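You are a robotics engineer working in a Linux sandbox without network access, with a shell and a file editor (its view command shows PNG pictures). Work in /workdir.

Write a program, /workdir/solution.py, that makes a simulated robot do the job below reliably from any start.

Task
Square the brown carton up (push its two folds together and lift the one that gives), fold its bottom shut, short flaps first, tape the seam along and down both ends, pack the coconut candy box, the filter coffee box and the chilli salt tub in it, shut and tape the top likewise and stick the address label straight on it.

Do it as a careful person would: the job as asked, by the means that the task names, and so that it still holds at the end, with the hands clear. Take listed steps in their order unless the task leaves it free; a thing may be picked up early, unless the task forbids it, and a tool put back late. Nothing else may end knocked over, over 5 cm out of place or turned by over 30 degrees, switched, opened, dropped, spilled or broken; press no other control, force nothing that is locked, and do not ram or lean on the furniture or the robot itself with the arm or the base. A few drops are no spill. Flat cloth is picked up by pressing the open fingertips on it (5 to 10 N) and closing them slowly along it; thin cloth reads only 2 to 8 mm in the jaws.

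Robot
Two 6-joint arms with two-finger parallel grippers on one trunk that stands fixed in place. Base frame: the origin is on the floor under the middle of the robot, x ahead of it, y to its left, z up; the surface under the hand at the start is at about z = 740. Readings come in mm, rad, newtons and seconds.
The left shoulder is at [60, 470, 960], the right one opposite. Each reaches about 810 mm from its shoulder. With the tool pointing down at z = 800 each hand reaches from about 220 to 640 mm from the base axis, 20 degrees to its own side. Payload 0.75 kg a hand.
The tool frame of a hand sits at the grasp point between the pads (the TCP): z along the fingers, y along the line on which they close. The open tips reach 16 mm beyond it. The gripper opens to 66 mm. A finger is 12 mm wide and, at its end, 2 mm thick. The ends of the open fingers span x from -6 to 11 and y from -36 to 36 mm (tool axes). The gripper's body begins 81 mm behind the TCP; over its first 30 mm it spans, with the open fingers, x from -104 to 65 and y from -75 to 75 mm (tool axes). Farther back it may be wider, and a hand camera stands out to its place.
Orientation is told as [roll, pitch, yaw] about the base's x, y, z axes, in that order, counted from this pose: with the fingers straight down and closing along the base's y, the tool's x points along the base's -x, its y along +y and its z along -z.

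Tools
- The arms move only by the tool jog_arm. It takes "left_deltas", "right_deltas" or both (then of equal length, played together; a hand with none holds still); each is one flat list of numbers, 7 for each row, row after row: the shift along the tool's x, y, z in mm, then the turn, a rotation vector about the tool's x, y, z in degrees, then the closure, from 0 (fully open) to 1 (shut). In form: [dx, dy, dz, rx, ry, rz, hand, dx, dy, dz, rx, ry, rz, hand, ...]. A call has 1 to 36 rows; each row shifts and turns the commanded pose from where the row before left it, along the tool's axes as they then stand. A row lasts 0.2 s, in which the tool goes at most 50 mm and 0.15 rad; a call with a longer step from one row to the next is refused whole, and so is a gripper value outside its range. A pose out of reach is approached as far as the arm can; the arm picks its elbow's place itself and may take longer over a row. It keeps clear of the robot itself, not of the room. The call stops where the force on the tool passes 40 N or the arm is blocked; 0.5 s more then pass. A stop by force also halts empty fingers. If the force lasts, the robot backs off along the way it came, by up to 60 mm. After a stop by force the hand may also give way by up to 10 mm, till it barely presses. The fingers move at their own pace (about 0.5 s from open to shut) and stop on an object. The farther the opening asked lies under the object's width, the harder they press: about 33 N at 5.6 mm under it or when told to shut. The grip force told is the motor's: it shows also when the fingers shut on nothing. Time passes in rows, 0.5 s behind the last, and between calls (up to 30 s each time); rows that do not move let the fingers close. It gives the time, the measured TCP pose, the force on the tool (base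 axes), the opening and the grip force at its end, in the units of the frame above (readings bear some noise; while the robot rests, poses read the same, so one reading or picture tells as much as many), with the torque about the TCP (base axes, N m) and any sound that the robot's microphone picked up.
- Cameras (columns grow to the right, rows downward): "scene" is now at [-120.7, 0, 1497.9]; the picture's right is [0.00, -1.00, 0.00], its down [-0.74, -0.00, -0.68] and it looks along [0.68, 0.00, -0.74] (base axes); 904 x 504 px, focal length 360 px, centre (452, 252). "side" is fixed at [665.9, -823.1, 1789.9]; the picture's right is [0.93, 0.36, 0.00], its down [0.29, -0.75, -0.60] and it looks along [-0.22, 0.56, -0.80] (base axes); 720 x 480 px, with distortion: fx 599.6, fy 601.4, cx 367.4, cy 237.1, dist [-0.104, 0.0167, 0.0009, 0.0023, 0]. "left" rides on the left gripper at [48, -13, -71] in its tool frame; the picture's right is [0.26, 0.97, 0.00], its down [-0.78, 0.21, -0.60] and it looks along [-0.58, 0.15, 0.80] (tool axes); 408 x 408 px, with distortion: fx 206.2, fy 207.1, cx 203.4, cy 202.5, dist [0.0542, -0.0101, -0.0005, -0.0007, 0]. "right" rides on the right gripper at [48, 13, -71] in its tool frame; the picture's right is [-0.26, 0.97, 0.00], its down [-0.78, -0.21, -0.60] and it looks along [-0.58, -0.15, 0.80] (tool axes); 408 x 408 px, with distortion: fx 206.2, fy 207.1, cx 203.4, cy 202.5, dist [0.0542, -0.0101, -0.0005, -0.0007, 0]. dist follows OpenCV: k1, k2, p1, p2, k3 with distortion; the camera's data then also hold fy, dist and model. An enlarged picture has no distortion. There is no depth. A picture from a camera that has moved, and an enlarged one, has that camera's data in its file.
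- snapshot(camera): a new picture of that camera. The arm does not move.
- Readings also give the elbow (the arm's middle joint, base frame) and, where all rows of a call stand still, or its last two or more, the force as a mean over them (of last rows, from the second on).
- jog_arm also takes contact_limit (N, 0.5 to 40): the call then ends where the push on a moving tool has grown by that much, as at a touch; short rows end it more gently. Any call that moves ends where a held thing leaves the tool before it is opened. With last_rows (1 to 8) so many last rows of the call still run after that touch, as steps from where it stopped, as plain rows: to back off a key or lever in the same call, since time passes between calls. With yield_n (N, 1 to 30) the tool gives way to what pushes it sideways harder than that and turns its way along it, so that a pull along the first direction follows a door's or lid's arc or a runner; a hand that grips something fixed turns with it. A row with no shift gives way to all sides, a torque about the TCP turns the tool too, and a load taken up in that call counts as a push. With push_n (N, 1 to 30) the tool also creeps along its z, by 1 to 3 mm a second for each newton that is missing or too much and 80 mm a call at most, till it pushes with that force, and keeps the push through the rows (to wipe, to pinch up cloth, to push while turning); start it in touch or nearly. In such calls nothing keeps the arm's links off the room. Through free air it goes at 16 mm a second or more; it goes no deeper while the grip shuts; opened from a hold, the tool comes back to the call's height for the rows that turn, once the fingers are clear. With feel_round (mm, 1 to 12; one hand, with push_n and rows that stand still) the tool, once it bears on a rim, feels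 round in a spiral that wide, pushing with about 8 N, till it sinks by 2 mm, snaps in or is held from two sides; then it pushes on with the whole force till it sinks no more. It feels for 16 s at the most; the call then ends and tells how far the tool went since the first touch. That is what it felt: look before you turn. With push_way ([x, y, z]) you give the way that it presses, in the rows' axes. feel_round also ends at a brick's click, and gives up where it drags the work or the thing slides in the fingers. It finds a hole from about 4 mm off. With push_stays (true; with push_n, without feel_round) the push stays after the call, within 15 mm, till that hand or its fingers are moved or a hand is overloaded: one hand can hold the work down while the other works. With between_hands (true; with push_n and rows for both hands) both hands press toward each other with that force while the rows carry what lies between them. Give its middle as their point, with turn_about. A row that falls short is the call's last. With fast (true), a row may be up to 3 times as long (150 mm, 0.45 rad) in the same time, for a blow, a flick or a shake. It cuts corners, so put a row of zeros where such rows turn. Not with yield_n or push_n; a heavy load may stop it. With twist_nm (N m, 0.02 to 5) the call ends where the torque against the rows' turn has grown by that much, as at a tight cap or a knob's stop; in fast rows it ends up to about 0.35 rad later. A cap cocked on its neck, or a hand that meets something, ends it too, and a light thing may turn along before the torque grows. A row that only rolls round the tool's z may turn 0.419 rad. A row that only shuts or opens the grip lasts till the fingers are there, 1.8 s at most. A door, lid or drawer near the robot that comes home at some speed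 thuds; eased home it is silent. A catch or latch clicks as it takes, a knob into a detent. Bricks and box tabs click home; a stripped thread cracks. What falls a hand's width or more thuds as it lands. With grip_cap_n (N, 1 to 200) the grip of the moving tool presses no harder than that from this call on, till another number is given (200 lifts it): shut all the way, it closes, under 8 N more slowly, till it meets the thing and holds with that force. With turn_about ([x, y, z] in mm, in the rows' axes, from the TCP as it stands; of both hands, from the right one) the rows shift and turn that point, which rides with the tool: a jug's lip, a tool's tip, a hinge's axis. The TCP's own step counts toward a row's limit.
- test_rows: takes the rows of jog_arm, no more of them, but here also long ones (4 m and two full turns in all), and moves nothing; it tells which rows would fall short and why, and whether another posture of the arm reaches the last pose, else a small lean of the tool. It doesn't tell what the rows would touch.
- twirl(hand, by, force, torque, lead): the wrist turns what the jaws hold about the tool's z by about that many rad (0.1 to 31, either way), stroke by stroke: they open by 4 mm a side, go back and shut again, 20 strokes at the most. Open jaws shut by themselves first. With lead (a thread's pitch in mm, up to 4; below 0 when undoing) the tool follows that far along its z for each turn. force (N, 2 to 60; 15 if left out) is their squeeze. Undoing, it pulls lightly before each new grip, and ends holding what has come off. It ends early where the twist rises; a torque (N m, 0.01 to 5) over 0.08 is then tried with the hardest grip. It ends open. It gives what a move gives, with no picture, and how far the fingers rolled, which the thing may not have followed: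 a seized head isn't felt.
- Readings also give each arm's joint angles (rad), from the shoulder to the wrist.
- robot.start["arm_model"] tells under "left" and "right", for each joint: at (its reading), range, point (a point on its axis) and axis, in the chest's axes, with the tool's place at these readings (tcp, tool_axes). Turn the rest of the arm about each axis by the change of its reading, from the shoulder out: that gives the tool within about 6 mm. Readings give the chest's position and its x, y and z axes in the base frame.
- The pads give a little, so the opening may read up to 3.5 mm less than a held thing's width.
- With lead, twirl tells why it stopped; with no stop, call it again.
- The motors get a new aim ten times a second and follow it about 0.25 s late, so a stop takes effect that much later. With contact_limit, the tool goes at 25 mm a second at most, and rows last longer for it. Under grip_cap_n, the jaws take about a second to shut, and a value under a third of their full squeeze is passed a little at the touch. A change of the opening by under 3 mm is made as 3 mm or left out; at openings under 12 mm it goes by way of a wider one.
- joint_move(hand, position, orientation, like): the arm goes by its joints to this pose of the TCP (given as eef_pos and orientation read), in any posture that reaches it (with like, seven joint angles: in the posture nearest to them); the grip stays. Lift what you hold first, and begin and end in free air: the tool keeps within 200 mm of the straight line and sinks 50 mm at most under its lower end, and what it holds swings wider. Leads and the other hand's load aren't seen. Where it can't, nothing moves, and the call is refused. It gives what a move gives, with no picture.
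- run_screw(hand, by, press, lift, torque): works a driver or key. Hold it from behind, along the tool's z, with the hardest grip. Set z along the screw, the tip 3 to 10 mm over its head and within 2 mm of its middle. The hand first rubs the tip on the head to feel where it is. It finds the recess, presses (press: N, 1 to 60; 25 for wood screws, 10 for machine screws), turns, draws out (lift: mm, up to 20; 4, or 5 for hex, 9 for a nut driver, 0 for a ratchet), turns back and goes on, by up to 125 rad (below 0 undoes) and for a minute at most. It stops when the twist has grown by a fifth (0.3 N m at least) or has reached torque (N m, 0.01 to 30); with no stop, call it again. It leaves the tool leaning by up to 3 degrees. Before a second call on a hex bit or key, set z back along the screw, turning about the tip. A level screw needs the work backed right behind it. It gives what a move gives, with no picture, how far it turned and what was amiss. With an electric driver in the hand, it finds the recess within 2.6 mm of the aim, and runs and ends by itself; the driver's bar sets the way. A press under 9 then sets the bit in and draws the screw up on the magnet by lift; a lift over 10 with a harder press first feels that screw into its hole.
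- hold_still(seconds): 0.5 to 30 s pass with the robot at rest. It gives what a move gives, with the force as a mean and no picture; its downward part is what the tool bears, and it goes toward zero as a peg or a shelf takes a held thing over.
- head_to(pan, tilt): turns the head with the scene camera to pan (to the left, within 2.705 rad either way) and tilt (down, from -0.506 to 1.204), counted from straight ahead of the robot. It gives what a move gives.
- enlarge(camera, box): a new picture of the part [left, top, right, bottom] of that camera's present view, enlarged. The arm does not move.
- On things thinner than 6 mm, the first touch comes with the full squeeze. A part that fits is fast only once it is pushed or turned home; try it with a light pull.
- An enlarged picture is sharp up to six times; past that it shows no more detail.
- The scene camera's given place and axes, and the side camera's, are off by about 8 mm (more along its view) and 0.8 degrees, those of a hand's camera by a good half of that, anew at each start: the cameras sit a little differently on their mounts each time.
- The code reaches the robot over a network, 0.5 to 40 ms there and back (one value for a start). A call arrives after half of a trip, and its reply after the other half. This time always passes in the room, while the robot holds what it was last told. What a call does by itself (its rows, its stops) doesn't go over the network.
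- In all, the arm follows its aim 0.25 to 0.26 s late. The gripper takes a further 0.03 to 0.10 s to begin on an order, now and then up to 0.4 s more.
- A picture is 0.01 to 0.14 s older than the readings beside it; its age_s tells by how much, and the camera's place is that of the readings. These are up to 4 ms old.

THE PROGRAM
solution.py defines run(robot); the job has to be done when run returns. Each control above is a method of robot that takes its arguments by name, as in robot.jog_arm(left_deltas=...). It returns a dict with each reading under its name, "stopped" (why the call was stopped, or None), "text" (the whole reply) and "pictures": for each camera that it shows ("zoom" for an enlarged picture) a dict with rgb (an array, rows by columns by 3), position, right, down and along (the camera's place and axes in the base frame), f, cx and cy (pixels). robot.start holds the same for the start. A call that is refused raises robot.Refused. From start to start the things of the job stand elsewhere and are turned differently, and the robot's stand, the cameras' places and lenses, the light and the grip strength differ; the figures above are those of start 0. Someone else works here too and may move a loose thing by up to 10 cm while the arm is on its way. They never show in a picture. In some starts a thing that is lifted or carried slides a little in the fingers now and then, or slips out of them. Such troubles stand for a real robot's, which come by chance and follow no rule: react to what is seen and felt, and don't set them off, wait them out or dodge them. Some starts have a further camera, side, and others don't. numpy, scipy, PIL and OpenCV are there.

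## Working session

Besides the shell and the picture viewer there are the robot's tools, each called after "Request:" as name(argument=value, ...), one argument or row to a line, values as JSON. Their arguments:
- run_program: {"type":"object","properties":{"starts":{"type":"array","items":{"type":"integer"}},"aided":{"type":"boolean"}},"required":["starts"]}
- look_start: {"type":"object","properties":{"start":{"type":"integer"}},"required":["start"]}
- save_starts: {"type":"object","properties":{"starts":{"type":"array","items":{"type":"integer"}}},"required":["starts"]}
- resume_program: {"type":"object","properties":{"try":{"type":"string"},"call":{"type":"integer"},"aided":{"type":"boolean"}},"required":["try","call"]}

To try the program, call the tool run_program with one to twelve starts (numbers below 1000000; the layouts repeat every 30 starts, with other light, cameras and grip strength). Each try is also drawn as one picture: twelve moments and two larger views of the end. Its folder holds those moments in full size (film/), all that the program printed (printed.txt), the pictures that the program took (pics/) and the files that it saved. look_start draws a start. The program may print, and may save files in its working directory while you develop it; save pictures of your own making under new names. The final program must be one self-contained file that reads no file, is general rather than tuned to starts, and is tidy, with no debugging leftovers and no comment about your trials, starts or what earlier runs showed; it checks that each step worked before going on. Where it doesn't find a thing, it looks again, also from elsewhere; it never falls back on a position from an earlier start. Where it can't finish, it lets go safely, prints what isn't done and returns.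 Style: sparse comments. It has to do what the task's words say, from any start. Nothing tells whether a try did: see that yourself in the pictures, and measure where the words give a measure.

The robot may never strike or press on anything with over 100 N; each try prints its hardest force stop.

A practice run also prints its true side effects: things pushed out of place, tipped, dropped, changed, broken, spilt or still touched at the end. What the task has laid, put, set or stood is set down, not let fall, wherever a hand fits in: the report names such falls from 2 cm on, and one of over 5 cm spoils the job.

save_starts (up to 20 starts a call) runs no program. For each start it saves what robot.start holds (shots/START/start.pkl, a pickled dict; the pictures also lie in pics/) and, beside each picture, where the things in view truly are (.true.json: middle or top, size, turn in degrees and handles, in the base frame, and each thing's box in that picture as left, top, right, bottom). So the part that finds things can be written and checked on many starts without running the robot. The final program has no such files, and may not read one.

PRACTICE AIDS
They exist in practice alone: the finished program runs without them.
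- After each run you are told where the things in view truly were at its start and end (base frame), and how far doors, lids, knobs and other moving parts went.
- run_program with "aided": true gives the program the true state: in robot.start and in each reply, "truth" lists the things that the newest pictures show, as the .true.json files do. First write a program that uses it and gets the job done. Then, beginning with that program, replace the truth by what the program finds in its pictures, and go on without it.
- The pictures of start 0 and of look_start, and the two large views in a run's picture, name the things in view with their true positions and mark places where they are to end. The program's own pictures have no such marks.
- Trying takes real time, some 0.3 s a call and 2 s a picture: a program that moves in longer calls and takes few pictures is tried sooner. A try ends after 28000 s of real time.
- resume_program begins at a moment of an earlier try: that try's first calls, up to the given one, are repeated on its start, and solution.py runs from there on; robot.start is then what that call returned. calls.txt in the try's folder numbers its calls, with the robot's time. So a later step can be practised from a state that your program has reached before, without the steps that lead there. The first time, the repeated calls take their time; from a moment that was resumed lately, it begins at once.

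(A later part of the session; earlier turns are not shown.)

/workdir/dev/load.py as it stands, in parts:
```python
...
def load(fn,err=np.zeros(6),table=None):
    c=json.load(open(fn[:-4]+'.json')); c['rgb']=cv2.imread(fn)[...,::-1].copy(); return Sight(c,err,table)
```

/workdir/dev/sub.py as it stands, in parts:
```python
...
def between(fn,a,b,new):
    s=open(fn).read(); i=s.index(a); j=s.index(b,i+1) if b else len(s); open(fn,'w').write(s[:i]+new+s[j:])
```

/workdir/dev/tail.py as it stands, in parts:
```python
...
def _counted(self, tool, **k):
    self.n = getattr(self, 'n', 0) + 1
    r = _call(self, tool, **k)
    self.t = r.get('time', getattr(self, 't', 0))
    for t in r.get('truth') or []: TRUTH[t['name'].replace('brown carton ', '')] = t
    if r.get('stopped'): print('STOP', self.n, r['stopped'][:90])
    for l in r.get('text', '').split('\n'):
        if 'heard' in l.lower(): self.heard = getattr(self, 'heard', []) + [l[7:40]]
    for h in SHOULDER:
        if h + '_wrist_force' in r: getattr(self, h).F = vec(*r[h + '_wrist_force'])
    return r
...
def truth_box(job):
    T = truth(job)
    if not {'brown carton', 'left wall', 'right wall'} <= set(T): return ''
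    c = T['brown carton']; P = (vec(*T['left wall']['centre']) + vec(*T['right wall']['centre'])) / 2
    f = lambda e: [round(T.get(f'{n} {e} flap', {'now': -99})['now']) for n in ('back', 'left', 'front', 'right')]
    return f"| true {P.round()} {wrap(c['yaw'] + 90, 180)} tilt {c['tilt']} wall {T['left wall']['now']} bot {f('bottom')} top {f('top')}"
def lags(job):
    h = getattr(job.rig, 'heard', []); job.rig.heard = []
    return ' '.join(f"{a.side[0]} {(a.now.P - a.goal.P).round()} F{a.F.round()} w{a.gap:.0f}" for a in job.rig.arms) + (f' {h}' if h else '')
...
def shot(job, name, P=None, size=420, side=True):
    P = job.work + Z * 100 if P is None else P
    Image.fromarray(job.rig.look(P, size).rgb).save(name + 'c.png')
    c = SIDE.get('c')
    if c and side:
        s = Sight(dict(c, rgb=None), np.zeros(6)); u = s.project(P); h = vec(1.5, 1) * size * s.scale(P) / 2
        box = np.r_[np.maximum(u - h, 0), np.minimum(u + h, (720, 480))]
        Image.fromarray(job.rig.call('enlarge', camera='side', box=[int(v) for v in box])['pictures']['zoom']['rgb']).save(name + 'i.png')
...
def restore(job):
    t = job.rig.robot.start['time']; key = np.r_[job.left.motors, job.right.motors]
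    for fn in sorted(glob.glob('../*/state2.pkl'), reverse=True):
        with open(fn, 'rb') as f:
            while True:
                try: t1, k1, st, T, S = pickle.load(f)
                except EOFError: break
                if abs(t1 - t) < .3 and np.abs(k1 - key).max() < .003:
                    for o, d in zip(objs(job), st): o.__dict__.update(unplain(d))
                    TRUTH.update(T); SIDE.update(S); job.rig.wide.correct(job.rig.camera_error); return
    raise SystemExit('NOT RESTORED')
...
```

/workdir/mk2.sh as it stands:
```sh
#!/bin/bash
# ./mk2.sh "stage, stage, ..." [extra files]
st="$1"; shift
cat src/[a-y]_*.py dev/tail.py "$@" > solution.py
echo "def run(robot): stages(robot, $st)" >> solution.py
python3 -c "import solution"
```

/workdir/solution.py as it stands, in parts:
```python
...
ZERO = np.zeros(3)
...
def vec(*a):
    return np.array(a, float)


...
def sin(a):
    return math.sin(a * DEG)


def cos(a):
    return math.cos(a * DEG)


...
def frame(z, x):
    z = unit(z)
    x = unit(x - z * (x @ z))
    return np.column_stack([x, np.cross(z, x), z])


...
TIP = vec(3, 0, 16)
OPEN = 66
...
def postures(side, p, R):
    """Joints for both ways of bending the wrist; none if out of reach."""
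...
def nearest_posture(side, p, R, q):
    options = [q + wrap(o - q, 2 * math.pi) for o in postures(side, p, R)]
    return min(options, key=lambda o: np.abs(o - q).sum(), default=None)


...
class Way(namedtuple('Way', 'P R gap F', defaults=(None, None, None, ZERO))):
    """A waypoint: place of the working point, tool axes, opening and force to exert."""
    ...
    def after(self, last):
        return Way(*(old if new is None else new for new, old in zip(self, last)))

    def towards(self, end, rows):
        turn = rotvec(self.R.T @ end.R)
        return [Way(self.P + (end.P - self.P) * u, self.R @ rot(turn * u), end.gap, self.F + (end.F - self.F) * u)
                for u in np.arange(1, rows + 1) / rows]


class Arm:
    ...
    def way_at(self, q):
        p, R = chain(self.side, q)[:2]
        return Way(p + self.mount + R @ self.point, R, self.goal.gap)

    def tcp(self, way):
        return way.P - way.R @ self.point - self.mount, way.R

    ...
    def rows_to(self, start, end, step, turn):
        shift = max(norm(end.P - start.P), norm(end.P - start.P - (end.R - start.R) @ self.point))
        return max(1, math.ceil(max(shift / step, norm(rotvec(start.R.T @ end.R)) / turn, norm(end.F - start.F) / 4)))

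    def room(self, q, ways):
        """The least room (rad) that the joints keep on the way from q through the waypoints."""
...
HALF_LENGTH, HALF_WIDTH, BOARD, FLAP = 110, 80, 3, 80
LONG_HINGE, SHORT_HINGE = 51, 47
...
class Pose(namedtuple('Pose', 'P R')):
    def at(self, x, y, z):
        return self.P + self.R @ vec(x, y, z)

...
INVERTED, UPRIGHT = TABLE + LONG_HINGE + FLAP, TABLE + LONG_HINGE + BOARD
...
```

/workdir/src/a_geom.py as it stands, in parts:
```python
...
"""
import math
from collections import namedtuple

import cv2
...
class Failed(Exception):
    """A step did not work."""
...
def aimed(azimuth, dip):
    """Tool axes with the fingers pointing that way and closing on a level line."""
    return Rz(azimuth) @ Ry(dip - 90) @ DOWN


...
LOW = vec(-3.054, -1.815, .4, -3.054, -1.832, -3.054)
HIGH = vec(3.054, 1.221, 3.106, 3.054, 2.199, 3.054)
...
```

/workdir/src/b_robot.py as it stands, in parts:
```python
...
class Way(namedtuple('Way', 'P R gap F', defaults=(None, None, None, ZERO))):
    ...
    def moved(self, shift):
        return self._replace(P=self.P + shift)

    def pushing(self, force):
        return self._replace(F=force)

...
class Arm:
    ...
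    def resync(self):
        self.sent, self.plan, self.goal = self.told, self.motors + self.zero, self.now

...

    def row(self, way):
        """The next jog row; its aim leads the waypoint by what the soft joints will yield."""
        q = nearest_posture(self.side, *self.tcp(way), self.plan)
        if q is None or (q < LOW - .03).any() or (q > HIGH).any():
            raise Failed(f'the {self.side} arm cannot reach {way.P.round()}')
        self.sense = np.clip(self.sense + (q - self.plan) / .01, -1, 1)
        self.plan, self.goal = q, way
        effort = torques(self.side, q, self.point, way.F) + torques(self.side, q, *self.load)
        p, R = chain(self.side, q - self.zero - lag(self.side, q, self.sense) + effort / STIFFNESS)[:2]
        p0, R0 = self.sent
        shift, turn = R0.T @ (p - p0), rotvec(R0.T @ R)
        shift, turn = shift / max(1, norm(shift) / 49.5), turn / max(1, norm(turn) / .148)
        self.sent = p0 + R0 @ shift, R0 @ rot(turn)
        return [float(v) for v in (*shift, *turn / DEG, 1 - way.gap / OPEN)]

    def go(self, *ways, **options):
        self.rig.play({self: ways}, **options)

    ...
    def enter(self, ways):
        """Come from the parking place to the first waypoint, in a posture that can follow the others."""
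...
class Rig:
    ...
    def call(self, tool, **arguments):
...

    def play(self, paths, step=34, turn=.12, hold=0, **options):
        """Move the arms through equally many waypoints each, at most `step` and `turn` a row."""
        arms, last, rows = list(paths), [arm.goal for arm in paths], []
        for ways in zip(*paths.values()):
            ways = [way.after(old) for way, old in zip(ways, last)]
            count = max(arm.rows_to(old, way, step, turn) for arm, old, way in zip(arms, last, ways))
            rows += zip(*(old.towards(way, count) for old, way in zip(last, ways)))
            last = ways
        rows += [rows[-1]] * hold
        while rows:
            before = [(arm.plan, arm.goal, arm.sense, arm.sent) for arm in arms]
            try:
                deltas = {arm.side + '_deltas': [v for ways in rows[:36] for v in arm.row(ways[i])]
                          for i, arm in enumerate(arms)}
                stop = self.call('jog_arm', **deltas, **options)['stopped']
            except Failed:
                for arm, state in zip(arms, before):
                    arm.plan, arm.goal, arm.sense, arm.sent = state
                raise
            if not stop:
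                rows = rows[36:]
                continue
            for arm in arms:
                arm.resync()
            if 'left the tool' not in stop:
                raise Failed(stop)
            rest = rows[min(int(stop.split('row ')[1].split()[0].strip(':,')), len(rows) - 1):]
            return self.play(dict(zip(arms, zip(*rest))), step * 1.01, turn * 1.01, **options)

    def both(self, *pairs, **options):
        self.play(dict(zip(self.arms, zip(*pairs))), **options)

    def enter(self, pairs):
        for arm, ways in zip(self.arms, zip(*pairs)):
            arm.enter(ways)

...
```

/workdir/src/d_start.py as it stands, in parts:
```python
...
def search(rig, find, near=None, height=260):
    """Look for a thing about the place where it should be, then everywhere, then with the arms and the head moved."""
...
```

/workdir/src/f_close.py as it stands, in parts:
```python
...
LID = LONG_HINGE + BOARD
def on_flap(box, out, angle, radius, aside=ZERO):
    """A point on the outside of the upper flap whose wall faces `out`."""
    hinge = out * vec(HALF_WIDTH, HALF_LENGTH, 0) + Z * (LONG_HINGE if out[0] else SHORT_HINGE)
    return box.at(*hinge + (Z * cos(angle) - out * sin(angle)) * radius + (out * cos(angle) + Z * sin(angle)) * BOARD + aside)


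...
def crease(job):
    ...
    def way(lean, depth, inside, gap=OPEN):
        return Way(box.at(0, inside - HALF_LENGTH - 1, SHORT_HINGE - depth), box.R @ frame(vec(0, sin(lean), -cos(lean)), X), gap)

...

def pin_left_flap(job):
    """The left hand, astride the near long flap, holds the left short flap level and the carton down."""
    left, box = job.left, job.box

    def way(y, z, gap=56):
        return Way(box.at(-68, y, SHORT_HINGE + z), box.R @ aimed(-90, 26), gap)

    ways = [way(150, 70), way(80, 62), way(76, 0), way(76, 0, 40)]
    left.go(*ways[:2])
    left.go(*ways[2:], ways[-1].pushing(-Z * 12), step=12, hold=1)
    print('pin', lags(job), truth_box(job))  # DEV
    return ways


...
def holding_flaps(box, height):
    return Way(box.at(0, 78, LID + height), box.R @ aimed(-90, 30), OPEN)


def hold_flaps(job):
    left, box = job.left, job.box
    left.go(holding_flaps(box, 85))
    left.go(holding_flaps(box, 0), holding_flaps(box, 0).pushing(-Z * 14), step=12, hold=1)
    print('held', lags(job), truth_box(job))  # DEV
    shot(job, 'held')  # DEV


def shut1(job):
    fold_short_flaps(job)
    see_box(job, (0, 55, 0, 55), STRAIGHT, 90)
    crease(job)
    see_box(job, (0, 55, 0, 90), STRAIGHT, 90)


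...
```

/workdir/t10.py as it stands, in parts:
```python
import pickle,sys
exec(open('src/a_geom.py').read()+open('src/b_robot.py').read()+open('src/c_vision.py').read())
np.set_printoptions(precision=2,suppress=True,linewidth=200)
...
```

```bash
cd /workdir; head -3 runs/051_start16/calls.txt; tail -3 runs/051_start16/calls.txt; grep MARK runs/051_start16/printed.txt; ls runs/052_start16; cat runs/052_start16/calls.txt | tail -3; python3 - <<'E'
import pickle
f=open('runs/051_start16/state2.pkl','rb')
while True:
    try: t,k,*_=pickle.load(f); print(t,k)
    except EOFError: break
E
```

```text
1 1.8 s joint_move
2 3.5 s joint_move
3 4.6 s head_to
138 167.8 s enlarge
139 168.0 s snapshot
140 169.0 s hold_still
MARK bearings 50 t 54
MARK make_room 69 t 75
MARK crack 97 t 106
MARK square 117 t 137
MARK stand 140 t 169
calls.txt
film
film.png
printed.txt
solution.py
138 167.2 s enlarge
139 167.4 s snapshot
140 168.5 s hold_still
54.0 [-0.002 -0.084  1.806 -0.002  1.206  0.005  0.002 -0.082  1.805  0.002
  1.204 -0.005]
74.9 [-0.012 -0.07   1.803 -0.024  0.499  0.07  -0.014 -0.077  1.812  0.328
  0.606 -0.628]
105.5 [-0.859  0.812  1.435 -0.421  0.649 -0.539  0.031  0.082  2.203  0.415
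  0.86  -1.724]
137.3 [-0.639  0.38   1.913 -1.213  0.721  0.283  0.099 -0.054  2.011  0.668
  1.182 -0.108]
169.0 [-0.726  0.686  1.628  1.169 -0.983 -0.782 -0.48   0.517  1.958 -1.927
 -1.78   0.611]
```

```bash
cd /workdir; sed -i 's/if abs(t1 - t) < .3 and np.abs(k1 - key).max() < .003:/if abs(t1 - t) < 3 + t * .02 and np.abs(k1 - key).max() < .012:/' dev/tail.py; ./mk2.sh "bearings, make_room, crack, square, stand, shut1, shut2"
```

```text
(no output)
```

Request:
resume_program(
  try="runs/051_start16",
  call=140,
  aided=true,
)

```text
start 16: the program ran to its end; ended at 193 s after 18 calls; force stops 0; side effects: none; picture: runs/053_start16/film.png
truly, at the start (base frame, mm): brown carton middle [450.0, -120.0, 742.0], turned -90.0 degrees; coconut candy box middle [414.0, 209.0, 757.0], turned 0.0 degrees; brown carton inside top [405.0, -120.0, 823.0], turned -90.0 degrees; filter coffee box middle [431.0, 281.0, 760.0], turned 179.0 degrees; chilli salt tub middle [314.0, 302.0, 763.0], turned 32.0 degrees; address label middle [555.0, 160.0, 815.0], turned -90.0 degrees; brown carton left bottom flap middle [363.0, -90.0, 748.0], turned to 0.0 degrees (shut 90.0, open 0.0); brown carton front bottom flap middle [359.0, -120.0, 742.0], turned to 0.0 degrees (shut 90.0, open 0.0); brown carton left wall middle [450.0, -90.0, 748.0], turned to 2.0 degrees (shut 90.0, open 0.0); brown carton back bottom flap middle [359.0, -280.0, 751.0], turned to 0.0 degrees (shut 90.0, open 0.0); brown carton left top flap middle [537.0, -90.0, 748.0], turned to 0.0 degrees (shut 90.0, open 0.0); brown carton back wall middle [450.0, -280.0, 751.0], turned to 178.0 degrees (shut 90.0, open 0.0); brown carton right bottom flap middle [363.0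, -310.0, 745.0], turned to -0.0 degrees (shut 90.0, open 0.0); brown carton front top flap middle [541.0, -120.0, 742.0], turned to 0.0 degrees (shut 90.0, open 0.0); label feeder middle [581.0, 160.0, 777.0], turned -90.0 degrees; brown carton right wall middle [450.0, -310.0, 745.0], turned to 2.0 degrees (shut 90.0, open 0.0)
truly, at the end (base frame, mm): brown carton middle [285.0, -230.0, 871.0], turned -92.0 degrees; coconut candy box middle [414.0, 209.0, 757.0], turned 0.0 degrees; brown carton inside top [367.0, -232.0, 916.0], turned -92.0 degrees; filter coffee box middle [431.0, 281.0, 760.0], turned 179.0 degrees; chilli salt tub middle [314.0, 302.0, 763.0], turned 32.0 degrees; address label middle [555.0, 160.0, 815.0], turned -90.0 degrees; brown carton right bottom flap middle [364.0, -307.0, 940.0], turned to 57.9 degrees (shut 90.0, open 0.0); brown carton left bottom flap middle [370.0, -153.0, 939.0], turned to 59.9 degrees (shut 90.0, open 0.0); brown carton right wall middle [364.0, -341.0, 871.0], turned to 91.6 degrees (shut 90.0, open 0.0); brown carton left wall middle [370.0, -118.0, 871.0], turned to 91.6 degrees (shut 90.0, open 0.0); brown carton back bottom flap middle [449.0, -230.0, 963.0], turned to 0.0 degrees (shut 90.0, open 0.0); brown carton front bottom flap middle [285.0, -230.0, 963.0], turned to 0.1 degrees (shut 90.0, open 0.0); brown carton back wall middle [449.0, -230.0, 871.0], turned to 88.4 degrees (shut 90.0, open 0.0); brown carton right top flap middle [364.0, -341.0, 784.0], turned to -0.0 degrees (shut 90.0, open 0.0); brown carton left top flap middle [370.0, -118.0, 784.0], turned to -0.0 degrees (shut 90.0, open 0.0); brown carton back top flap middle [449.0, -230.0, 780.0], turned to -0.2 degrees (shut 90.0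, open 0.0)
truly, parts that move: brown carton left bottom flap turns from 90 (shut) to 0 (open) degrees: 0 at the start, 0 to 106 on the way, 59.9 at the end; brown carton front bottom flap turns from 90 (shut) to 0 (open) degrees: 0 at the start, 0 to 0.1 on the way, 0.1 at the end; brown carton left wall turns from 90 (shut) to 0 (open) degrees: 2 at the start, 2 to 92.2 on the way, 91.6 at the end; brown carton back bottom flap turns from 90 (shut) to 0 (open) degrees: 0 at the start, 0 to 0 on the way, 0 at the end; brown carton left top flap turns from 90 (shut) to 0 (open) degrees: 0 at the start, 0 to 0 on the way, -0 at the end; brown carton back wall turns from 90 (shut) to 0 (open) degrees: 178 at the start, 87.8 to 178 on the way, 88.4 at the end; brown carton right bottom flap turns from 90 (shut) to 0 (open) degrees: -0 at the start, -0 to 102.9 on the way, 57.9 at the end; brown carton front top flap turns from 90 (shut) to 0 (open) degrees: 0 at the start, 0 to 0.4 on the way, 0.4 at the end
shorts l [-2 -1 -3] F[-7 11 3] w61 r [0 1 0] F[1 1 5] w61 | true [367 -230 871] -2.0 tilt 90 wall 91.6 bot [0, 106, 0, 103] top [0, 0, 0, 0]
box [369 -234 -1] 0.98 | true [367 -230 871] -2.0 tilt 90 wall 91.6 bot [0, 60, 0, 58] top [0, 0, 0, 0]
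FAILED shut1 the right arm has no way through [[367.0, -320.0, 1013.0], [367.0, -320.0, 963.0], [367.0, -323.0, 918.0], [367.0, -325.0, 898.0], [367.0, -329.0, 886.0]] l [-1 -1 1] F[8 -11 -3] w61 r [1 1 0] F[-6 3 0] w61 | true [367 -230 871] -2.0 tilt 90 wall 91.6 bot [0, 60, 0, 58] top [0, 0, 0, 0] ['shut1:1098', 'crease:1031', 'enter:279']
```

```bash
cd /workdir; cat > dev/fake.py <<'E'
import sys; sys.path.insert(0,'/workdir')
from solution import *
import solution as S
class FArm(Arm):
    def __init__(s, side):
        s.side=side; s.zero=np.zeros(6); s.mount=ZERO; s.point=TIP; s.goal=Way(gap=OPEN)
L,Rr=FArm('left'),FArm('right')
def rep(arm,ways,tag=''):
    out=[]
    for q in postures(arm.side,*arm.tcp(ways[0])):
        qs=[q]
        last=arm.way_at(q)
        for w in ways:
            w=w.after(last)
            for u in last.towards(w,arm.rows_to(last,w,20,.07)):
                n=nearest_posture(arm.side,*arm.tcp(u),qs[-1])
                if n is None: qs=None; break
                qs.append(n)
            if qs is None: break
            last=w
        if qs is None: out.append('unreach'); continue
        qs=np.array(qs); out.append(f'room {arm.room(q,ways):.2f} lo {qs.min(0).round(1)} hi {qs.max(0).round(1)}')
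    print(tag,*out,sep=' | ')
E
cat > t11.py <<'E'
from dev.fake import *
for x in (365,430):
  for z in (INVERTED,UPRIGHT):
    box=Pose(vec(x,-235,z),np.eye(3))
    for s in (X,-X):
        def way(lean, depth, inside, gap=OPEN):
            return Way(box.at(0, inside - HALF_LENGTH - 1, SHORT_HINGE - depth), box.R @ frame(vec(0, sin(lean), -cos(lean)), s), gap)
        rep(Rr,[way(5, -95, 25), way(5, -45, 25), way(5, 0, 22), way(15, 20, 20), way(20, 32, 16, 60)],f'{x} {z} {s[0]}')
E
python3 t11.py
```

```text
365 871 1.0 | room -0.12 lo [0.2 -0.1 1.8 0.1 0.9 -3.2] hi [0.4 0 2.2 0.4 1.4 -2.7] | room -0.01 lo [0.2 -0.1 1.8 -3.1 -1.4 0] hi [0.4 0 2.2 -2.7 -0.9 0.4]
365 871 -1.0 | room 0.61 lo [0.2 -0.1 1.8 0.1 0.9 0] hi [0.4 0 2.1 0.4 1.4 0.4] | room -0.13 lo [0.2 -0.1 1.8 -3.1 -1.4 -3.2] hi [0.4 0 2.1 -2.7 -0.9 -2.8]
365 794 1.0 | room -0.30 lo [0.2 0 2 0.1 0.7 -3.4] hi [0.4 0.2 2.2 0.5 1.2 -2.8] | room -0.00 lo [0.2 0 2 -3.1 -1.2 -0.2] hi [0.4 0.2 2.2 -2.6 -0.7 0.4]
365 794 -1.0 | room 0.58 lo [0.2 0 2 0.1 0.7 -0.2] hi [0.4 0.2 2.2 0.5 1.2 0.4] | room -0.30 lo [0.2 0 2 -3.1 -1.2 -3.3] hi [0.4 0.2 2.2 -2.6 -0.7 -2.8]
430 871 1.0 | room -0.13 lo [0.2 0.1 1.5 0.1 1 -3.2] hi [0.3 0.2 1.9 0.4 1.5 -2.8] | room -0.00 lo [0.2 0.1 1.5 -3.1 -1.5 0] hi [0.3 0.2 1.9 -2.7 -1 0.3]
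430 871 -1.0 | room 0.63 lo [0.2 0.1 1.5 0.1 1 0] hi [0.3 0.2 1.9 0.4 1.5 0.3] | room -0.13 lo [0.2 0.1 1.5 -3.1 -1.5 -3.2] hi [0.3 0.2 1.9 -2.7 -1 -2.8]
430 794 1.0 | room -0.26 lo [0.2 0.2 1.7 0.1 0.8 -3.3] hi [0.3 0.3 2 0.5 1.2 -2.8] | room 0.00 lo [0.2 0.2 1.7 -3.1 -1.2 -0.2] hi [0.3 0.3 2 -2.7 -0.8 0.3]
430 794 -1.0 | room 0.60 lo [0.2 0.2 1.7 0.1 0.8 -0.2] hi [0.3 0.4 2 0.5 1.2 0.3] | room -0.25 lo [0.2 0.2 1.7 -3.1 -1.2 -3.3] hi [0.3 0.4 2 -2.7 -0.8 -2.8]
```

```bash
cd /workdir; sed -i 's/frame(vec(0, sin(lean), -cos(lean)), X), gap)/frame(vec(0, sin(lean), -cos(lean)), -X), gap)/' src/f_close.py; ./mk2.sh "bearings, make_room, crack, square, stand, shut1, shut2"
```

```text
(no output)
```

Request:
resume_program(
  try="runs/051_start16",
  call=140,
  aided=true,
)

```text
start 16: the program ran to its end; ended at 257 s after 71 calls; force stops 0; side effects: none; picture: runs/054_start16/film.png
truly, at the start (base frame, mm): brown carton middle [450.0, -120.0, 742.0], turned -90.0 degrees; coconut candy box middle [414.0, 209.0, 757.0], turned 0.0 degrees; brown carton inside top [405.0, -120.0, 823.0], turned -90.0 degrees; filter coffee box middle [431.0, 281.0, 760.0], turned 179.0 degrees; chilli salt tub middle [314.0, 302.0, 763.0], turned 32.0 degrees; address label middle [555.0, 160.0, 815.0], turned -90.0 degrees; brown carton left bottom flap middle [363.0, -90.0, 748.0], turned to 0.0 degrees (shut 90.0, open 0.0); brown carton front bottom flap middle [359.0, -120.0, 742.0], turned to 0.0 degrees (shut 90.0, open 0.0); brown carton left wall middle [450.0, -90.0, 748.0], turned to 2.0 degrees (shut 90.0, open 0.0); brown carton back bottom flap middle [359.0, -280.0, 751.0], turned to 0.0 degrees (shut 90.0, open 0.0); brown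 carton left top flap middle [537.0, -90.0, 748.0], turned to 0.0 degrees (shut 90.0, open 0.0); brown carton back wall middle [450.0, -280.0, 751.0], turned to 178.0 degrees (shut 90.0, open 0.0); brown carton right bottom flap middle [363.0, -310.0, 745.0], turned to -0.0 degrees (shut 90.0, open 0.0); brown carton front top flap middle [541.0, -120.0, 742.0], turned to 0.0 degrees (shut 90.0, open 0.0); label feeder middle [581.0, 160.0, 777.0], turned -90.0 degrees; brown carton right wall middle [450.0, -310.0, 745.0], turned to 2.0 degrees (shut 90.0, open 0.0)
truly, at the end (base frame, mm): brown carton middle [280.0, -222.0, 871.0], turned -93.0 degrees; coconut candy box middle [414.0, 209.0, 757.0], turned 0.0 degrees; brown carton inside top [361.0, -227.0, 916.0], turned -93.0 degrees; filter coffee box middle [431.0, 281.0, 760.0], turned 179.0 degrees; chilli salt tub middle [314.0, 302.0, 763.0], turned 32.0 degrees; address label middle [555.0, 160.0, 815.0], turned -90.0 degrees; brown carton left wall middle [368.0, -113.0, 871.0], turned to 91.3 degrees (shut 90.0, open 0.0); brown carton left bottom flap middle [366.0, -154.0, 919.0], turned to 88.4 degrees (shut 90.0, open 0.0); brown carton left top flap middle [368.0, -113.0, 784.0], turned to 0.0 degrees (shut 90.0, open 0.0); brown carton back bottom flap middle [411.0, -225.0, 947.0], turned to 52.6 degrees (shut 90.0, open 0.0); brown carton right bottom flap middle [357.0, -296.0, 917.0], turned to 92.3 degrees (shut 90.0, open 0.0); brown carton back wall middle [443.0, -227.0, 871.0], turned to 88.7 degrees (shut 90.0, open 0.0); brown carton front bottom flap middle [280.0, -222.0, 963.0], turned to 0.1 degrees (shut 90.0, open 0.0); brown carton right wall middle [356.0, -336.0, 871.0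], turned to 91.3 degrees (shut 90.0, open 0.0); brown carton back top flap middle [443.0, -227.0, 780.0], turned to 1.2 degrees (shut 90.0, open 0.0); brown carton front top flap middle [280.0, -222.0, 780.0], turned to -0.0 degrees (shut 90.0, open 0.0)
truly, parts that move: brown carton left bottom flap turns from 90 (shut) to 0 (open) degrees: 0 at the start, 0 to 107.3 on the way, 88.4 at the end; brown carton front bottom flap turns from 90 (shut) to 0 (open) degrees: 0 at the start, 0 to 0.1 on the way, 0.1 at the end; brown carton left wall turns from 90 (shut) to 0 (open) degrees: 2 at the start, 2 to 92.3 on the way, 91.3 at the end; brown carton back bottom flap turns from 90 (shut) to 0 (open) degrees: 0 at the start, 0 to 90.7 on the way, 52.6 at the end; brown carton left top flap turns from 90 (shut) to 0 (open) degrees: 0 at the start, 0 to 0 on the way, 0 at the end; brown carton back wall turns from 90 (shut) to 0 (open) degrees: 178 at the start, 87.7 to 178 on the way, 88.7 at the end; brown carton right bottom flap turns from 90 (shut) to 0 (open) degrees: -0 at the start, -0 to 154.4 on the way, 92.3 at the end; brown carton front top flap turns from 90 (shut) to 0 (open) degrees: 0 at the start, -2 to 1 on the way, -0 at the end
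shorts l [-1 -1 -3] F[-7 12 3] w61 r [0 0 0] F[1 1 4] w61 | true [368 -230 871] -2.0 tilt 90 wall 91.5 bot [0, 106, 0, 103] top [0, 0, 0, 0]
box [370.5 -234 -1] 0.98 | true [368 -230 871] -2.0 tilt 90 wall 91.5 bot [0, 60, 0, 58] top [0, 0, 0, 0]
crease l [-1 1 1] F[4 -6 -2] w61 r [0 0 -2] F[2 1 1] w19 | true [366 -224 872] -1.0 tilt 90 wall 89.6 bot [0, 60, 0, 154] top [0, 0, 1, 0]
box [369 -228.5 -1.5] 0.97 | true [366 -225 871] -1.0 tilt 90 wall 89.5 bot [0, 60, 0, 92] top [0, 0, 1, 0]
MARK shut1 168 t 214
pin l [0 0 -4] F[0 -1 16] w40 r [0 1 -3] F[-4 -2 -1] w0 | true [366 -225 871] -1.0 tilt 90 wall 89.5 bot [0, 107, 0, 92] top [0, 0, 1, 0]
far 0 l [-1 1 -5] F[0 -1 15] w40 r [1 1 -1] F[16 5 1] w0 | true [366 -225 871] -1.0 tilt 90 wall 89.5 bot [1, 107, 0, 92] top [0, 0, 1, 0]
far 15 l [-1 0 -3] F[-5 -1 16] w39 r [-1 0 -2] F[18 5 2] w0 | true [360 -224 871] -4.0 tilt 90 wall 92.3 bot [13, 107, 0, 92] top [0, 0, 1, 0]
far 40 l [0 0 -4] F[-3 0 17] w39 r [0 1 2] F[15 3 5] w0 | true [360 -224 871] -4.0 tilt 90 wall 92.3 bot [35, 107, 0, 92] top [0, 0, 1, 0]
far 65 l [0 0 -5] F[-2 2 13] w40 r [-3 2 3] F[9 2 6] w0 | true [362 -224 871] -4.0 tilt 90 wall 92.3 bot [62, 107, 0, 92] top [1, 0, 0, 0]
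far 90 l [2 1 -4] F[1 0 14] w40 r [-4 3 1] F[1 -2 17] w0 | true [362 -224 872] -3.0 tilt 90 wall 91.9 bot [91, 107, 0, 94] top [1, 0, 0, 0]
near 0 l [15 90 3] F[-6 8 2] w0 r [-1 2 1] F[-5 -2 18] w0 | true [366 -225 871] -3.0 tilt 90 wall 92.0 bot [90, 90, 0, 92] top [3, 0, -2, 0]
near 15 l [42 94 -3] F[-5 8 0] w0 r [-5 3 1] F[2 -1 20] w0 | true [362 -225 871] -3.0 tilt 90 wall 92.0 bot [90, 90, 0, 92] top [1, 0, 0, 0]
near 40 l [33 89 -9] F[-7 8 1] w0 r [-5 3 1] F[5 -1 20] w0 | true [362 -224 871] -3.0 tilt 90 wall 92.0 bot [90, 90, 0, 92] top [1, 0, 1, 0]
near 65 l [23 85 -14] F[-7 9 1] w0 r [-5 3 1] F[-4 -5 19] w0 | true [362 -224 871] -3.0 tilt 90 wall 92.0 bot [90, 90, 0, 92] top [1, 0, 1, 0]
near 90 l [19 89 -22] F[-1 5 2] w0 r [-3 2 1] F[-2 -2 20] w0 | true [364 -225 871] -3.0 tilt 90 wall 92.0 bot [90, 90, 0, 92] top [2, 0, -1, 0]
held l [13 82 -38] F[1 -2 4] w66 r [1 -1 0] F[1 1 -4] w0 | true [362 -224 871] -3.0 tilt 90 wall 91.3 bot [53, 88, 0, 92] top [1, 0, 0, 0]
MARK shut2 211 t 257
```

```bash
cd /workdir; cat > t11.py <<'E'
from dev.fake import *
for x in (365,430):
  for z in (INVERTED,UPRIGHT):
    box=Pose(vec(x,-230,z),np.eye(3))
    def way(y, z, gap=56):
        return Way(box.at(-68, y, SHORT_HINGE + z), box.R @ aimed(-90, 26), gap)
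    def near(angle, radius, force=0):
        return Way(on_flap(box, -X, angle, radius, Y * 55), box.R @ aimed(-60, 30 + max(angle, 0) / 9), 0)
    def pair(angle, radius, force=0):
        dip = 20 + max(0, angle - 20) / 4
        return Way(on_flap(box, Y, angle, radius), box.R @ aimed(-90 , dip), 60)
    print(x,z)
    rep(L,[pair(-45,95),pair(0,62),pair(100,50)],'short')
    rep(L,[way(150, 70), way(80, 62), way(76, 0)],'pin')
    rep(L,[near(-25, 75).moved(Y * 90), near(-25, 75),near(40,64),near(90,52)],'near')
    rep(L,[holding_flaps(box,85),holding_flaps(box,0)],'hold')
E
python3 t11.py; sed -n 186,196p runs/054_start16/calls.txt | cut -c1-200; ls runs/054_start16
```

```text
365 871
short | room 0.34 lo [-1 0.4 0.9 -1.6 0.6 0.9] hi [-0.8 0.9 1.7 -0.7 0.7 2] | room 0.34 lo [-1 0.4 0.9 1.5 -0.7 -2.2] hi [-0.8 0.9 1.7 2.5 -0.6 -1.2]
pin | room 0.57 lo [-1.1 0.4 1.4 -1.6 0.4 1.5] hi [-1 0.7 1.7 -1.3 0.5 1.8] | room 0.57 lo [-1.1 0.4 1.4 1.6 -0.5 -1.7] hi [-1 0.7 1.7 1.9 -0.4 -1.3]
near | room 0.47 lo [-1.4 0.3 1.1 0.3 0.3 -1.4] hi [-1.2 0.8 1.8 1.3 0.5 -0.3] | room 0.17 lo [-1.4 0.3 1.1 -2.9 -0.5 1.7] hi [-1.2 0.8 1.8 -1.9 -0.3 2.8]
hold | room 0.46 lo [-1 0.7 1 -1.1 0.6 1.1] hi [-1 0.8 1.2 -0.9 0.7 1.4] | room 0.46 lo [-1 0.7 1 2 -0.7 -2.1] hi [-1 0.8 1.2 2.3 -0.6 -1.7]
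365 794
short | room 0.24 lo [-1 0.6 0.9 -1.8 0.5 1.1] hi [-0.8 1 1.7 -0.8 0.7 2.3] | room 0.24 lo [-1 0.6 0.9 1.3 -0.7 -2] hi [-0.8 1 1.7 2.3 -0.5 -0.9]
pin | room 0.42 lo [-1.1 0.5 1.4 -1.9 0.5 1.9] hi [-1 0.8 1.8 -1.7 0.5 2.2] | room 0.42 lo [-1.1 0.5 1.4 1.2 -0.5 -1.2] hi [-1 0.8 1.8 1.5 -0.5 -1]
near | room 0.36 lo [-1.4 0.4 1.1 0.4 0.2 -2.3] hi [-1.2 0.9 1.8 2.1 0.3 -0.5] | room 0.31 lo [-1.4 0.4 1.1 -2.7 -0.3 0.9] hi [-1.2 0.9 1.8 -1 -0.2 2.7]
hold | room 0.34 lo [-1 0.7 1.1 -1.4 0.5 1.4] hi [-1 0.9 1.2 -1.1 0.6 1.7] | room 0.34 lo [-1 0.7 1.1 1.8 -0.6 -1.8] hi [-1 0.9 1.2 2 -0.5 -1.5]
430 871
short | unreach | unreach
pin | room 0.45 lo [-1 0.5 1.2 -1.4 0.6 1.4] hi [-0.9 0.8 1.5 -1.2 0.6 1.6] | room 0.45 lo [-1 0.5 1.2 1.8 -0.6 -1.8] hi [-0.9 0.8 1.5 2 -0.6 -1.5]
near | room 0.34 lo [-1.2 0.3 0.8 0.1 0.2 -0.9] hi [-1.1 0.9 1.7 0.9 0.6 -0.1] | room -0.02 lo [-1.2 0.3 0.8 -3.1 -0.6 2.2] hi [-1.1 0.9 1.7 -2.3 -0.2 3.1]
hold | room 0.19 lo [-0.9 0.9 0.6 -1 0.7 1] hi [-0.9 0.9 0.8 -0.8 0.9 1.2] | room 0.19 lo [-0.9 0.9 0.6 2.2 -0.9 -2.2] hi [-0.9 0.9 0.8 2.3 -0.7 -1.9]
430 794
short | room -0.04 lo [-0.9 0.7 0.4 -1.7 0.7 0.9] hi [-0.7 1.3 1.5 -0.7 0.9 2.1] | room -0.04 lo [-0.9 0.7 0.4 1.5 -0.9 -2.2] hi [-0.7 1.3 1.5 2.5 -0.7 -1.1]
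pin | room 0.32 lo [-1 0.6 1.2 -1.6 0.5 1.7] hi [-0.9 0.9 1.6 -1.4 0.6 2] | room 0.32 lo [-1 0.6 1.2 1.5 -0.6 -1.4] hi [-0.9 0.9 1.6 1.7 -0.5 -1.2]
near | room 0.25 lo [-1.2 0.5 0.9 0.1 0.1 -2.4] hi [-1.1 1 1.8 2.4 0.4 -0.1] | room 0.01 lo [-1.2 0.5 0.9 -3 -0.4 0.7] hi [-1.1 1 1.8 -0.8 -0.1 3]
hold | room 0.18 lo [-0.9 0.9 0.8 -1.2 0.7 1.2] hi [-0.9 1 0.9 -1 0.7 1.5] | room 0.18 lo [-0.9 0.9 0.8 2 -0.7 -1.9] hi [-0.9 1 0.9 2.2 -0.7 -1.7]
186 232.6 s snapshot
187 232.7 s enlarge
188 233.0 s enlarge
189 236.1 s jog_arm
190 237.4 s jog_arm
191 238.6 s jog_arm
192 238.6 s snapshot
193 239.6 s jog_arm
194 239.6 s snapshot
195 241.0 s jog_arm
196 241.0 s snapshot
calls.txt
farc.png
fari.png
film
film.png
heldc.png
heldi.png
nearc.png
neari.png
pics
printed.txt
solution.py
state2.pkl
```

```bash
cd /workdir; cat > dev/x1.py <<'E'
def probe(job):
    left, box = job.left, job.box
    def way(y, z, gap=56):
        return Way(box.at(-68, y, SHORT_HINGE + z), box.R @ aimed(-90, 26), gap)
    def near(angle, radius, force=0):
        return Way(on_flap(box, -X, angle, radius, Y * 55), box.R @ aimed(-60, 30 + max(angle, 0) / 9), 0)
    left.go(way(150, 70))
    old = job.rig.robot.jog_arm
    def j(**k):
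        t = job.rig.robot.test_rows(**k); print('TEST', t['text'])
        r = old(**k); print(r['text']); return r
    job.rig.robot.jog_arm = j
    left.go(near(-25, 75).moved(Y * 90), near(-25, 75))
    print(lags(job))
E
./mk2.sh "bearings, make_room, crack, square, stand, shut1, probe" dev/x1.py
```

```text
(no output)
```

Request:
resume_program(
  try="runs/054_start16",
  call=168,
  aided=true,
)

```text
start 16: the program ran to its end; ended at 218 s after 4 calls; force stops 0; side effects: none; picture: runs/055_start16/film.png
truly, at the start (base frame, mm): brown carton middle [450.0, -120.0, 742.0], turned -90.0 degrees; coconut candy box middle [414.0, 209.0, 757.0], turned 0.0 degrees; brown carton inside top [405.0, -120.0, 823.0], turned -90.0 degrees; filter coffee box middle [431.0, 281.0, 760.0], turned 179.0 degrees; chilli salt tub middle [314.0, 302.0, 763.0], turned 32.0 degrees; address label middle [555.0, 160.0, 815.0], turned -90.0 degrees; brown carton left bottom flap middle [363.0, -90.0, 748.0], turned to 0.0 degrees (shut 90.0, open 0.0); brown carton front bottom flap middle [359.0, -120.0, 742.0], turned to 0.0 degrees (shut 90.0, open 0.0); brown carton left wall middle [450.0, -90.0, 748.0], turned to 2.0 degrees (shut 90.0, open 0.0); brown carton back bottom flap middle [359.0, -280.0, 751.0], turned to 0.0 degrees (shut 90.0, open 0.0); brown carton left top flap middle [537.0, -90.0, 748.0], turned to 0.0 degrees (shut 90.0, open 0.0); brown carton back wall middle [450.0, -280.0, 751.0], turned to 178.0 degrees (shut 90.0, open 0.0); brown carton right bottom flap middle [363.0, -310.0, 745.0], turned to -0.0 degrees (shut 90.0, open 0.0); brown carton front top flap middle [541.0, -120.0, 742.0], turned to 0.0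 degrees (shut 90.0, open 0.0); label feeder middle [581.0, 160.0, 777.0], turned -90.0 degrees; brown carton right wall middle [450.0, -310.0, 745.0], turned to 2.0 degrees (shut 90.0, open 0.0)
truly, at the end (base frame, mm): brown carton middle [284.0, -223.0, 871.0], turned -91.0 degrees; coconut candy box middle [414.0, 209.0, 757.0], turned 0.0 degrees; brown carton inside top [366.0, -224.0, 916.0], turned -91.0 degrees; filter coffee box middle [431.0, 281.0, 760.0], turned 179.0 degrees; chilli salt tub middle [314.0, 302.0, 763.0], turned 32.0 degrees; address label middle [555.0, 160.0, 815.0], turned -90.0 degrees; brown carton right bottom flap middle [365.0, -296.0, 917.0], turned to 92.4 degrees (shut 90.0, open 0.0); brown carton back bottom flap middle [448.0, -227.0, 963.0], turned to 0.0 degrees (shut 90.0, open 0.0); brown carton left bottom flap middle [367.0, -148.0, 939.0], turned to 59.7 degrees (shut 90.0, open 0.0); brown carton front bottom flap middle [284.0, -223.0, 963.0], turned to 0.1 degrees (shut 90.0, open 0.0); brown carton right wall middle [364.0, -337.0, 871.0], turned to 89.5 degrees (shut 90.0, open 0.0); brown carton left wall middle [368.0, -113.0, 871.0], turned to 89.5 degrees (shut 90.0, open 0.0); brown carton back wall middle [448.0, -227.0, 871.0], turned to 90.5 degrees (shut 90.0, open 0.0); brown carton left top flap middle [368.0, -113.0, 784.0], turned to 0.0 degrees (shut 90.0, open 0.0); brown carton right top flap middle [364.0, -337.0, 784.0], turned to -0.0 degrees (shut 90.0, open 0.0); brown carton front top flap middle [285.0, -223.0, 780.0], turned to 0.8 degrees (shut 90.0, open 0.0)
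truly, parts that move: brown carton left bottom flap turns from 90 (shut) to 0 (open) degrees: 0 at the start, 0 to 105.8 on the way, 59.7 at the end; brown carton front bottom flap turns from 90 (shut) to 0 (open) degrees: 0 at the start, 0 to 0.1 on the way, 0.1 at the end; brown carton left wall turns from 90 (shut) to 0 (open) degrees: 2 at the start, 2 to 92.2 on the way, 89.5 at the end; brown carton back bottom flap turns from 90 (shut) to 0 (open) degrees: 0 at the start, 0 to 0 on the way, 0 at the end; brown carton left top flap turns from 90 (shut) to 0 (open) degrees: 0 at the start, 0 to 0 on the way, 0 at the end; brown carton back wall turns from 90 (shut) to 0 (open) degrees: 178 at the start, 87.8 to 178 on the way, 90.5 at the end; brown carton right bottom flap turns from 90 (shut) to 0 (open) degrees: -0 at the start, -0 to 154.4 on the way, 92.4 at the end; brown carton front top flap turns from 90 (shut) to 0 (open) degrees: 0 at the start, 0 to 0.8 on the way, 0.8 at the end
TEST left hand would fall short: row 4, 5, 7, 8 (row 4: the arm can't take that pose from this posture; short by 8.0 mm and 0.07 rad; another posture of the arm reaches the last pose)
time: 216.5
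left_eef_pos: [264.5, -68.8, 995.8]
left_orientation: [0.009, -1.066, -1.26]
left_wrist_force: [5.2, -9.1, -4.5]
left_torque: [0.02, 0.02, -0.13]
left_grip_width: 0.0
left_grip_force: 22.8
left_joint angles: [1.189, 0.269, 0.0, 1.791, -1.894, -0.056, 1.859]
left_elbow: [111.0, 343.0, 1233.3]
left hand out of reach, approached as far as the arm can: row 4 (row 4: the arm can't take that pose from this posture; short by 8.0 mm and 0.07 rad)
right_eef_pos: [370.9, -314.2, 1033.4]
right_orientation: [0.154, 0.021, -0.049]
right_wrist_force: [0.4, -0.3, -4.7]
right_torque: [0.04, -0.06, 0.05]
right_grip_width: 65.5
right_grip_force: 0.0
right_joint angles: [0.38, -0.066, 0.0, 1.745, 0.15, 1.421, 0.41]
right_elbow: [96.9, -455.2, 1263.1]
left joints allow a turn about the tool's z of: [5.411, -1.396]
chest position: [-0.0, 0.0, 960.0]
chest axes: [[1.0, 0.0, 0.0], [0.0, 1.0, 0.0], [0.0, 0.0, 1.0]]
head pan, tilt: [-0.058, 0.869]
l [16 91 -2] F[5 -9 -4] w0 r [0 0 0] F[0 0 -5] w66
MARK probe 171 t 218
```

```bash
cd /workdir; python3 - <<'E'
from dev.sub import *
f='src/b_robot.py'
between(f,"    def row(self, way):","        self.sense = np.clip(self.sense + (q - self.plan) / .01, -1, 1)\n        self.plan, self.goal = q, way",'''    def joints(self, way, q):
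        q = nearest_posture(self.side, *self.tcp(way), q)
        if q is None or (q < LOW - .03).any() or (q > HIGH).any():
            raise Failed(f'the {self.side} arm cannot reach {way.P.round()}')
        return q

    def row(self, way):
        """The next jog row; its aim leads the waypoint by what the soft joints will yield."""
        q = self.joints(way, self.plan)
''')
between(f,"    def play(self, paths","    def both(self",'''    def play(self, paths, step=34, turn=.12, hold=0, **options):
        """Move the arms through equally many waypoints each, at most `step` and `turn` a row."""
        arms, rows = list(paths), []
        last, qs = [arm.goal for arm in arms], [arm.plan for arm in arms]
        for ends in zip(*paths.values()):
            ends = [way.after(old) for way, old in zip(ends, last)]
            count = max(arm.rows_to(old, way, step, turn) for arm, old, way in zip(arms, last, ends))
            for ways in zip(*[old.towards(way, count) for old, way in zip(last, ends)]):
                following = [arm.joints(way, q) for arm, way, q in zip(arms, ways, qs)]
                parts = 1 + int(np.abs(np.subtract(following, qs)).max() / .22)
                rows += zip(*[old.towards(way, parts) for old, way in zip(last, ways)])
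                last, qs = ways, following
        rows += [rows[-1]] * hold
        for _ in range(4 + len(rows) // 36):
            reply = self.call('jog_arm', **options, **{
                arm.side + '_deltas': [v for ways in rows[:36] for v in arm.row(ways[i])] for i, arm in enumerate(arms)})
            short = re.search(r'as far as the arm can: row (\\d+)', reply['text'])
            stop = reply['stopped'] or (short and short.group(0))
            if not stop:
                rows = rows[36:]
                if not rows:
                    return
                continue
            for arm in arms:
                arm.resync()
            done = re.search(r'row (\\d+)', stop)
            if not done or not (short or 'left the tool' in stop):
                break
            rows = rows[min(int(done.group(1)), len(rows) - 1):]
        raise Failed(stop)

''')
sub('src/a_geom.py','import math\n','import math\nimport re\n')
sub('dev/tail.py',"    if r.get('stopped'): print('STOP', self.n, r['stopped'][:90])","    if r.get('stopped'): print('STOP', self.n, r['stopped'][:130])\n    if 'as far as the arm can' in r.get('text', ''): print('SHORT', self.n, r['text'].split('as far as the arm can')[1][:100])")
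f='src/f_close.py'
between(f,"def pin_left_flap","def shut1",'''def holding_flaps(box, height=0):
    return Way(box.at(0, 78, LID + height), box.R @ aimed(-90, 30), OPEN)


def fold_long_flaps(job):
    """The left hand, astride the near flap, keeps the left short flap level until the far flap lies on it."""
    rig, left, right, box = job.rig, job.left, job.right, job.box

    def astride(y, z, gap=56):
        return Way(box.at(-68, y, SHORT_HINGE + z), box.R @ aimed(-90, 25), gap)

    def far(angle, radius, force=0):
        return Way(on_flap(box, X, angle, radius, Y * 40), box.R @ aimed(120, 50), 0,
                   box.R @ vec(cos(angle), 0, sin(angle)) * -force)

    def near(angle, radius, force=0):
        return Way(on_flap(box, -X, angle, radius, Y * 78 + X * OPEN / 2), box.R @ aimed(-90, 30), OPEN,
                   box.R @ vec(-cos(angle), 0, sin(angle)) * -force)

    fold = [(0, 66, 0), (15, 66, 5), (40, 62, 5), (65, 54, 5), (90, 47, 8)]
    right.enter([far(-20, 130), far(-20, 72)] + [far(*f) for f in fold])
    pin = astride(76, 0, 40)
    left.go(astride(150, 70), astride(80, 62))
    left.go(astride(76, 0), pin, pin.pushing(-Z * 12), step=12, hold=1)
    print('pin', lags(job), truth_box(job))  # DEV
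    right.go(far(-20, 72))
    rig.both(*[(pin.pushing(box.R @ X * force * cos(angle) - Z * 12), far(angle, radius, force))
               for angle, radius, force in fold], step=12, hold=1)
    print('far', lags(job), truth_box(job))  # DEV
    left.go(pin, astride(76, 30, 44), astride(78, 66, 44), step=15)
    for angle, radius, force in fold:
        rig.both((near(angle, radius, force), far(*fold[-1]).pushing(box.R @ X * -force * cos(angle) - Z * 10)), step=12)
        print('near', angle, lags(job), truth_box(job))  # DEV
    shot(job, 'near')  # DEV
    left.go(holding_flaps(box).pushing(-Z * 14))
    right.go(far(*fold[-1][:2]), far(60, 70), far(60, 70).moved(vec(0, -140, 50)))
    print('held', lags(job), truth_box(job))  # DEV
    shot(job, 'held')  # DEV


''')
sub(f,"    hold_flaps(job)\n","")
E
./mk2.sh "bearings, make_room, crack, square, stand, shut1, shut2"
```

```text
(no output)
```

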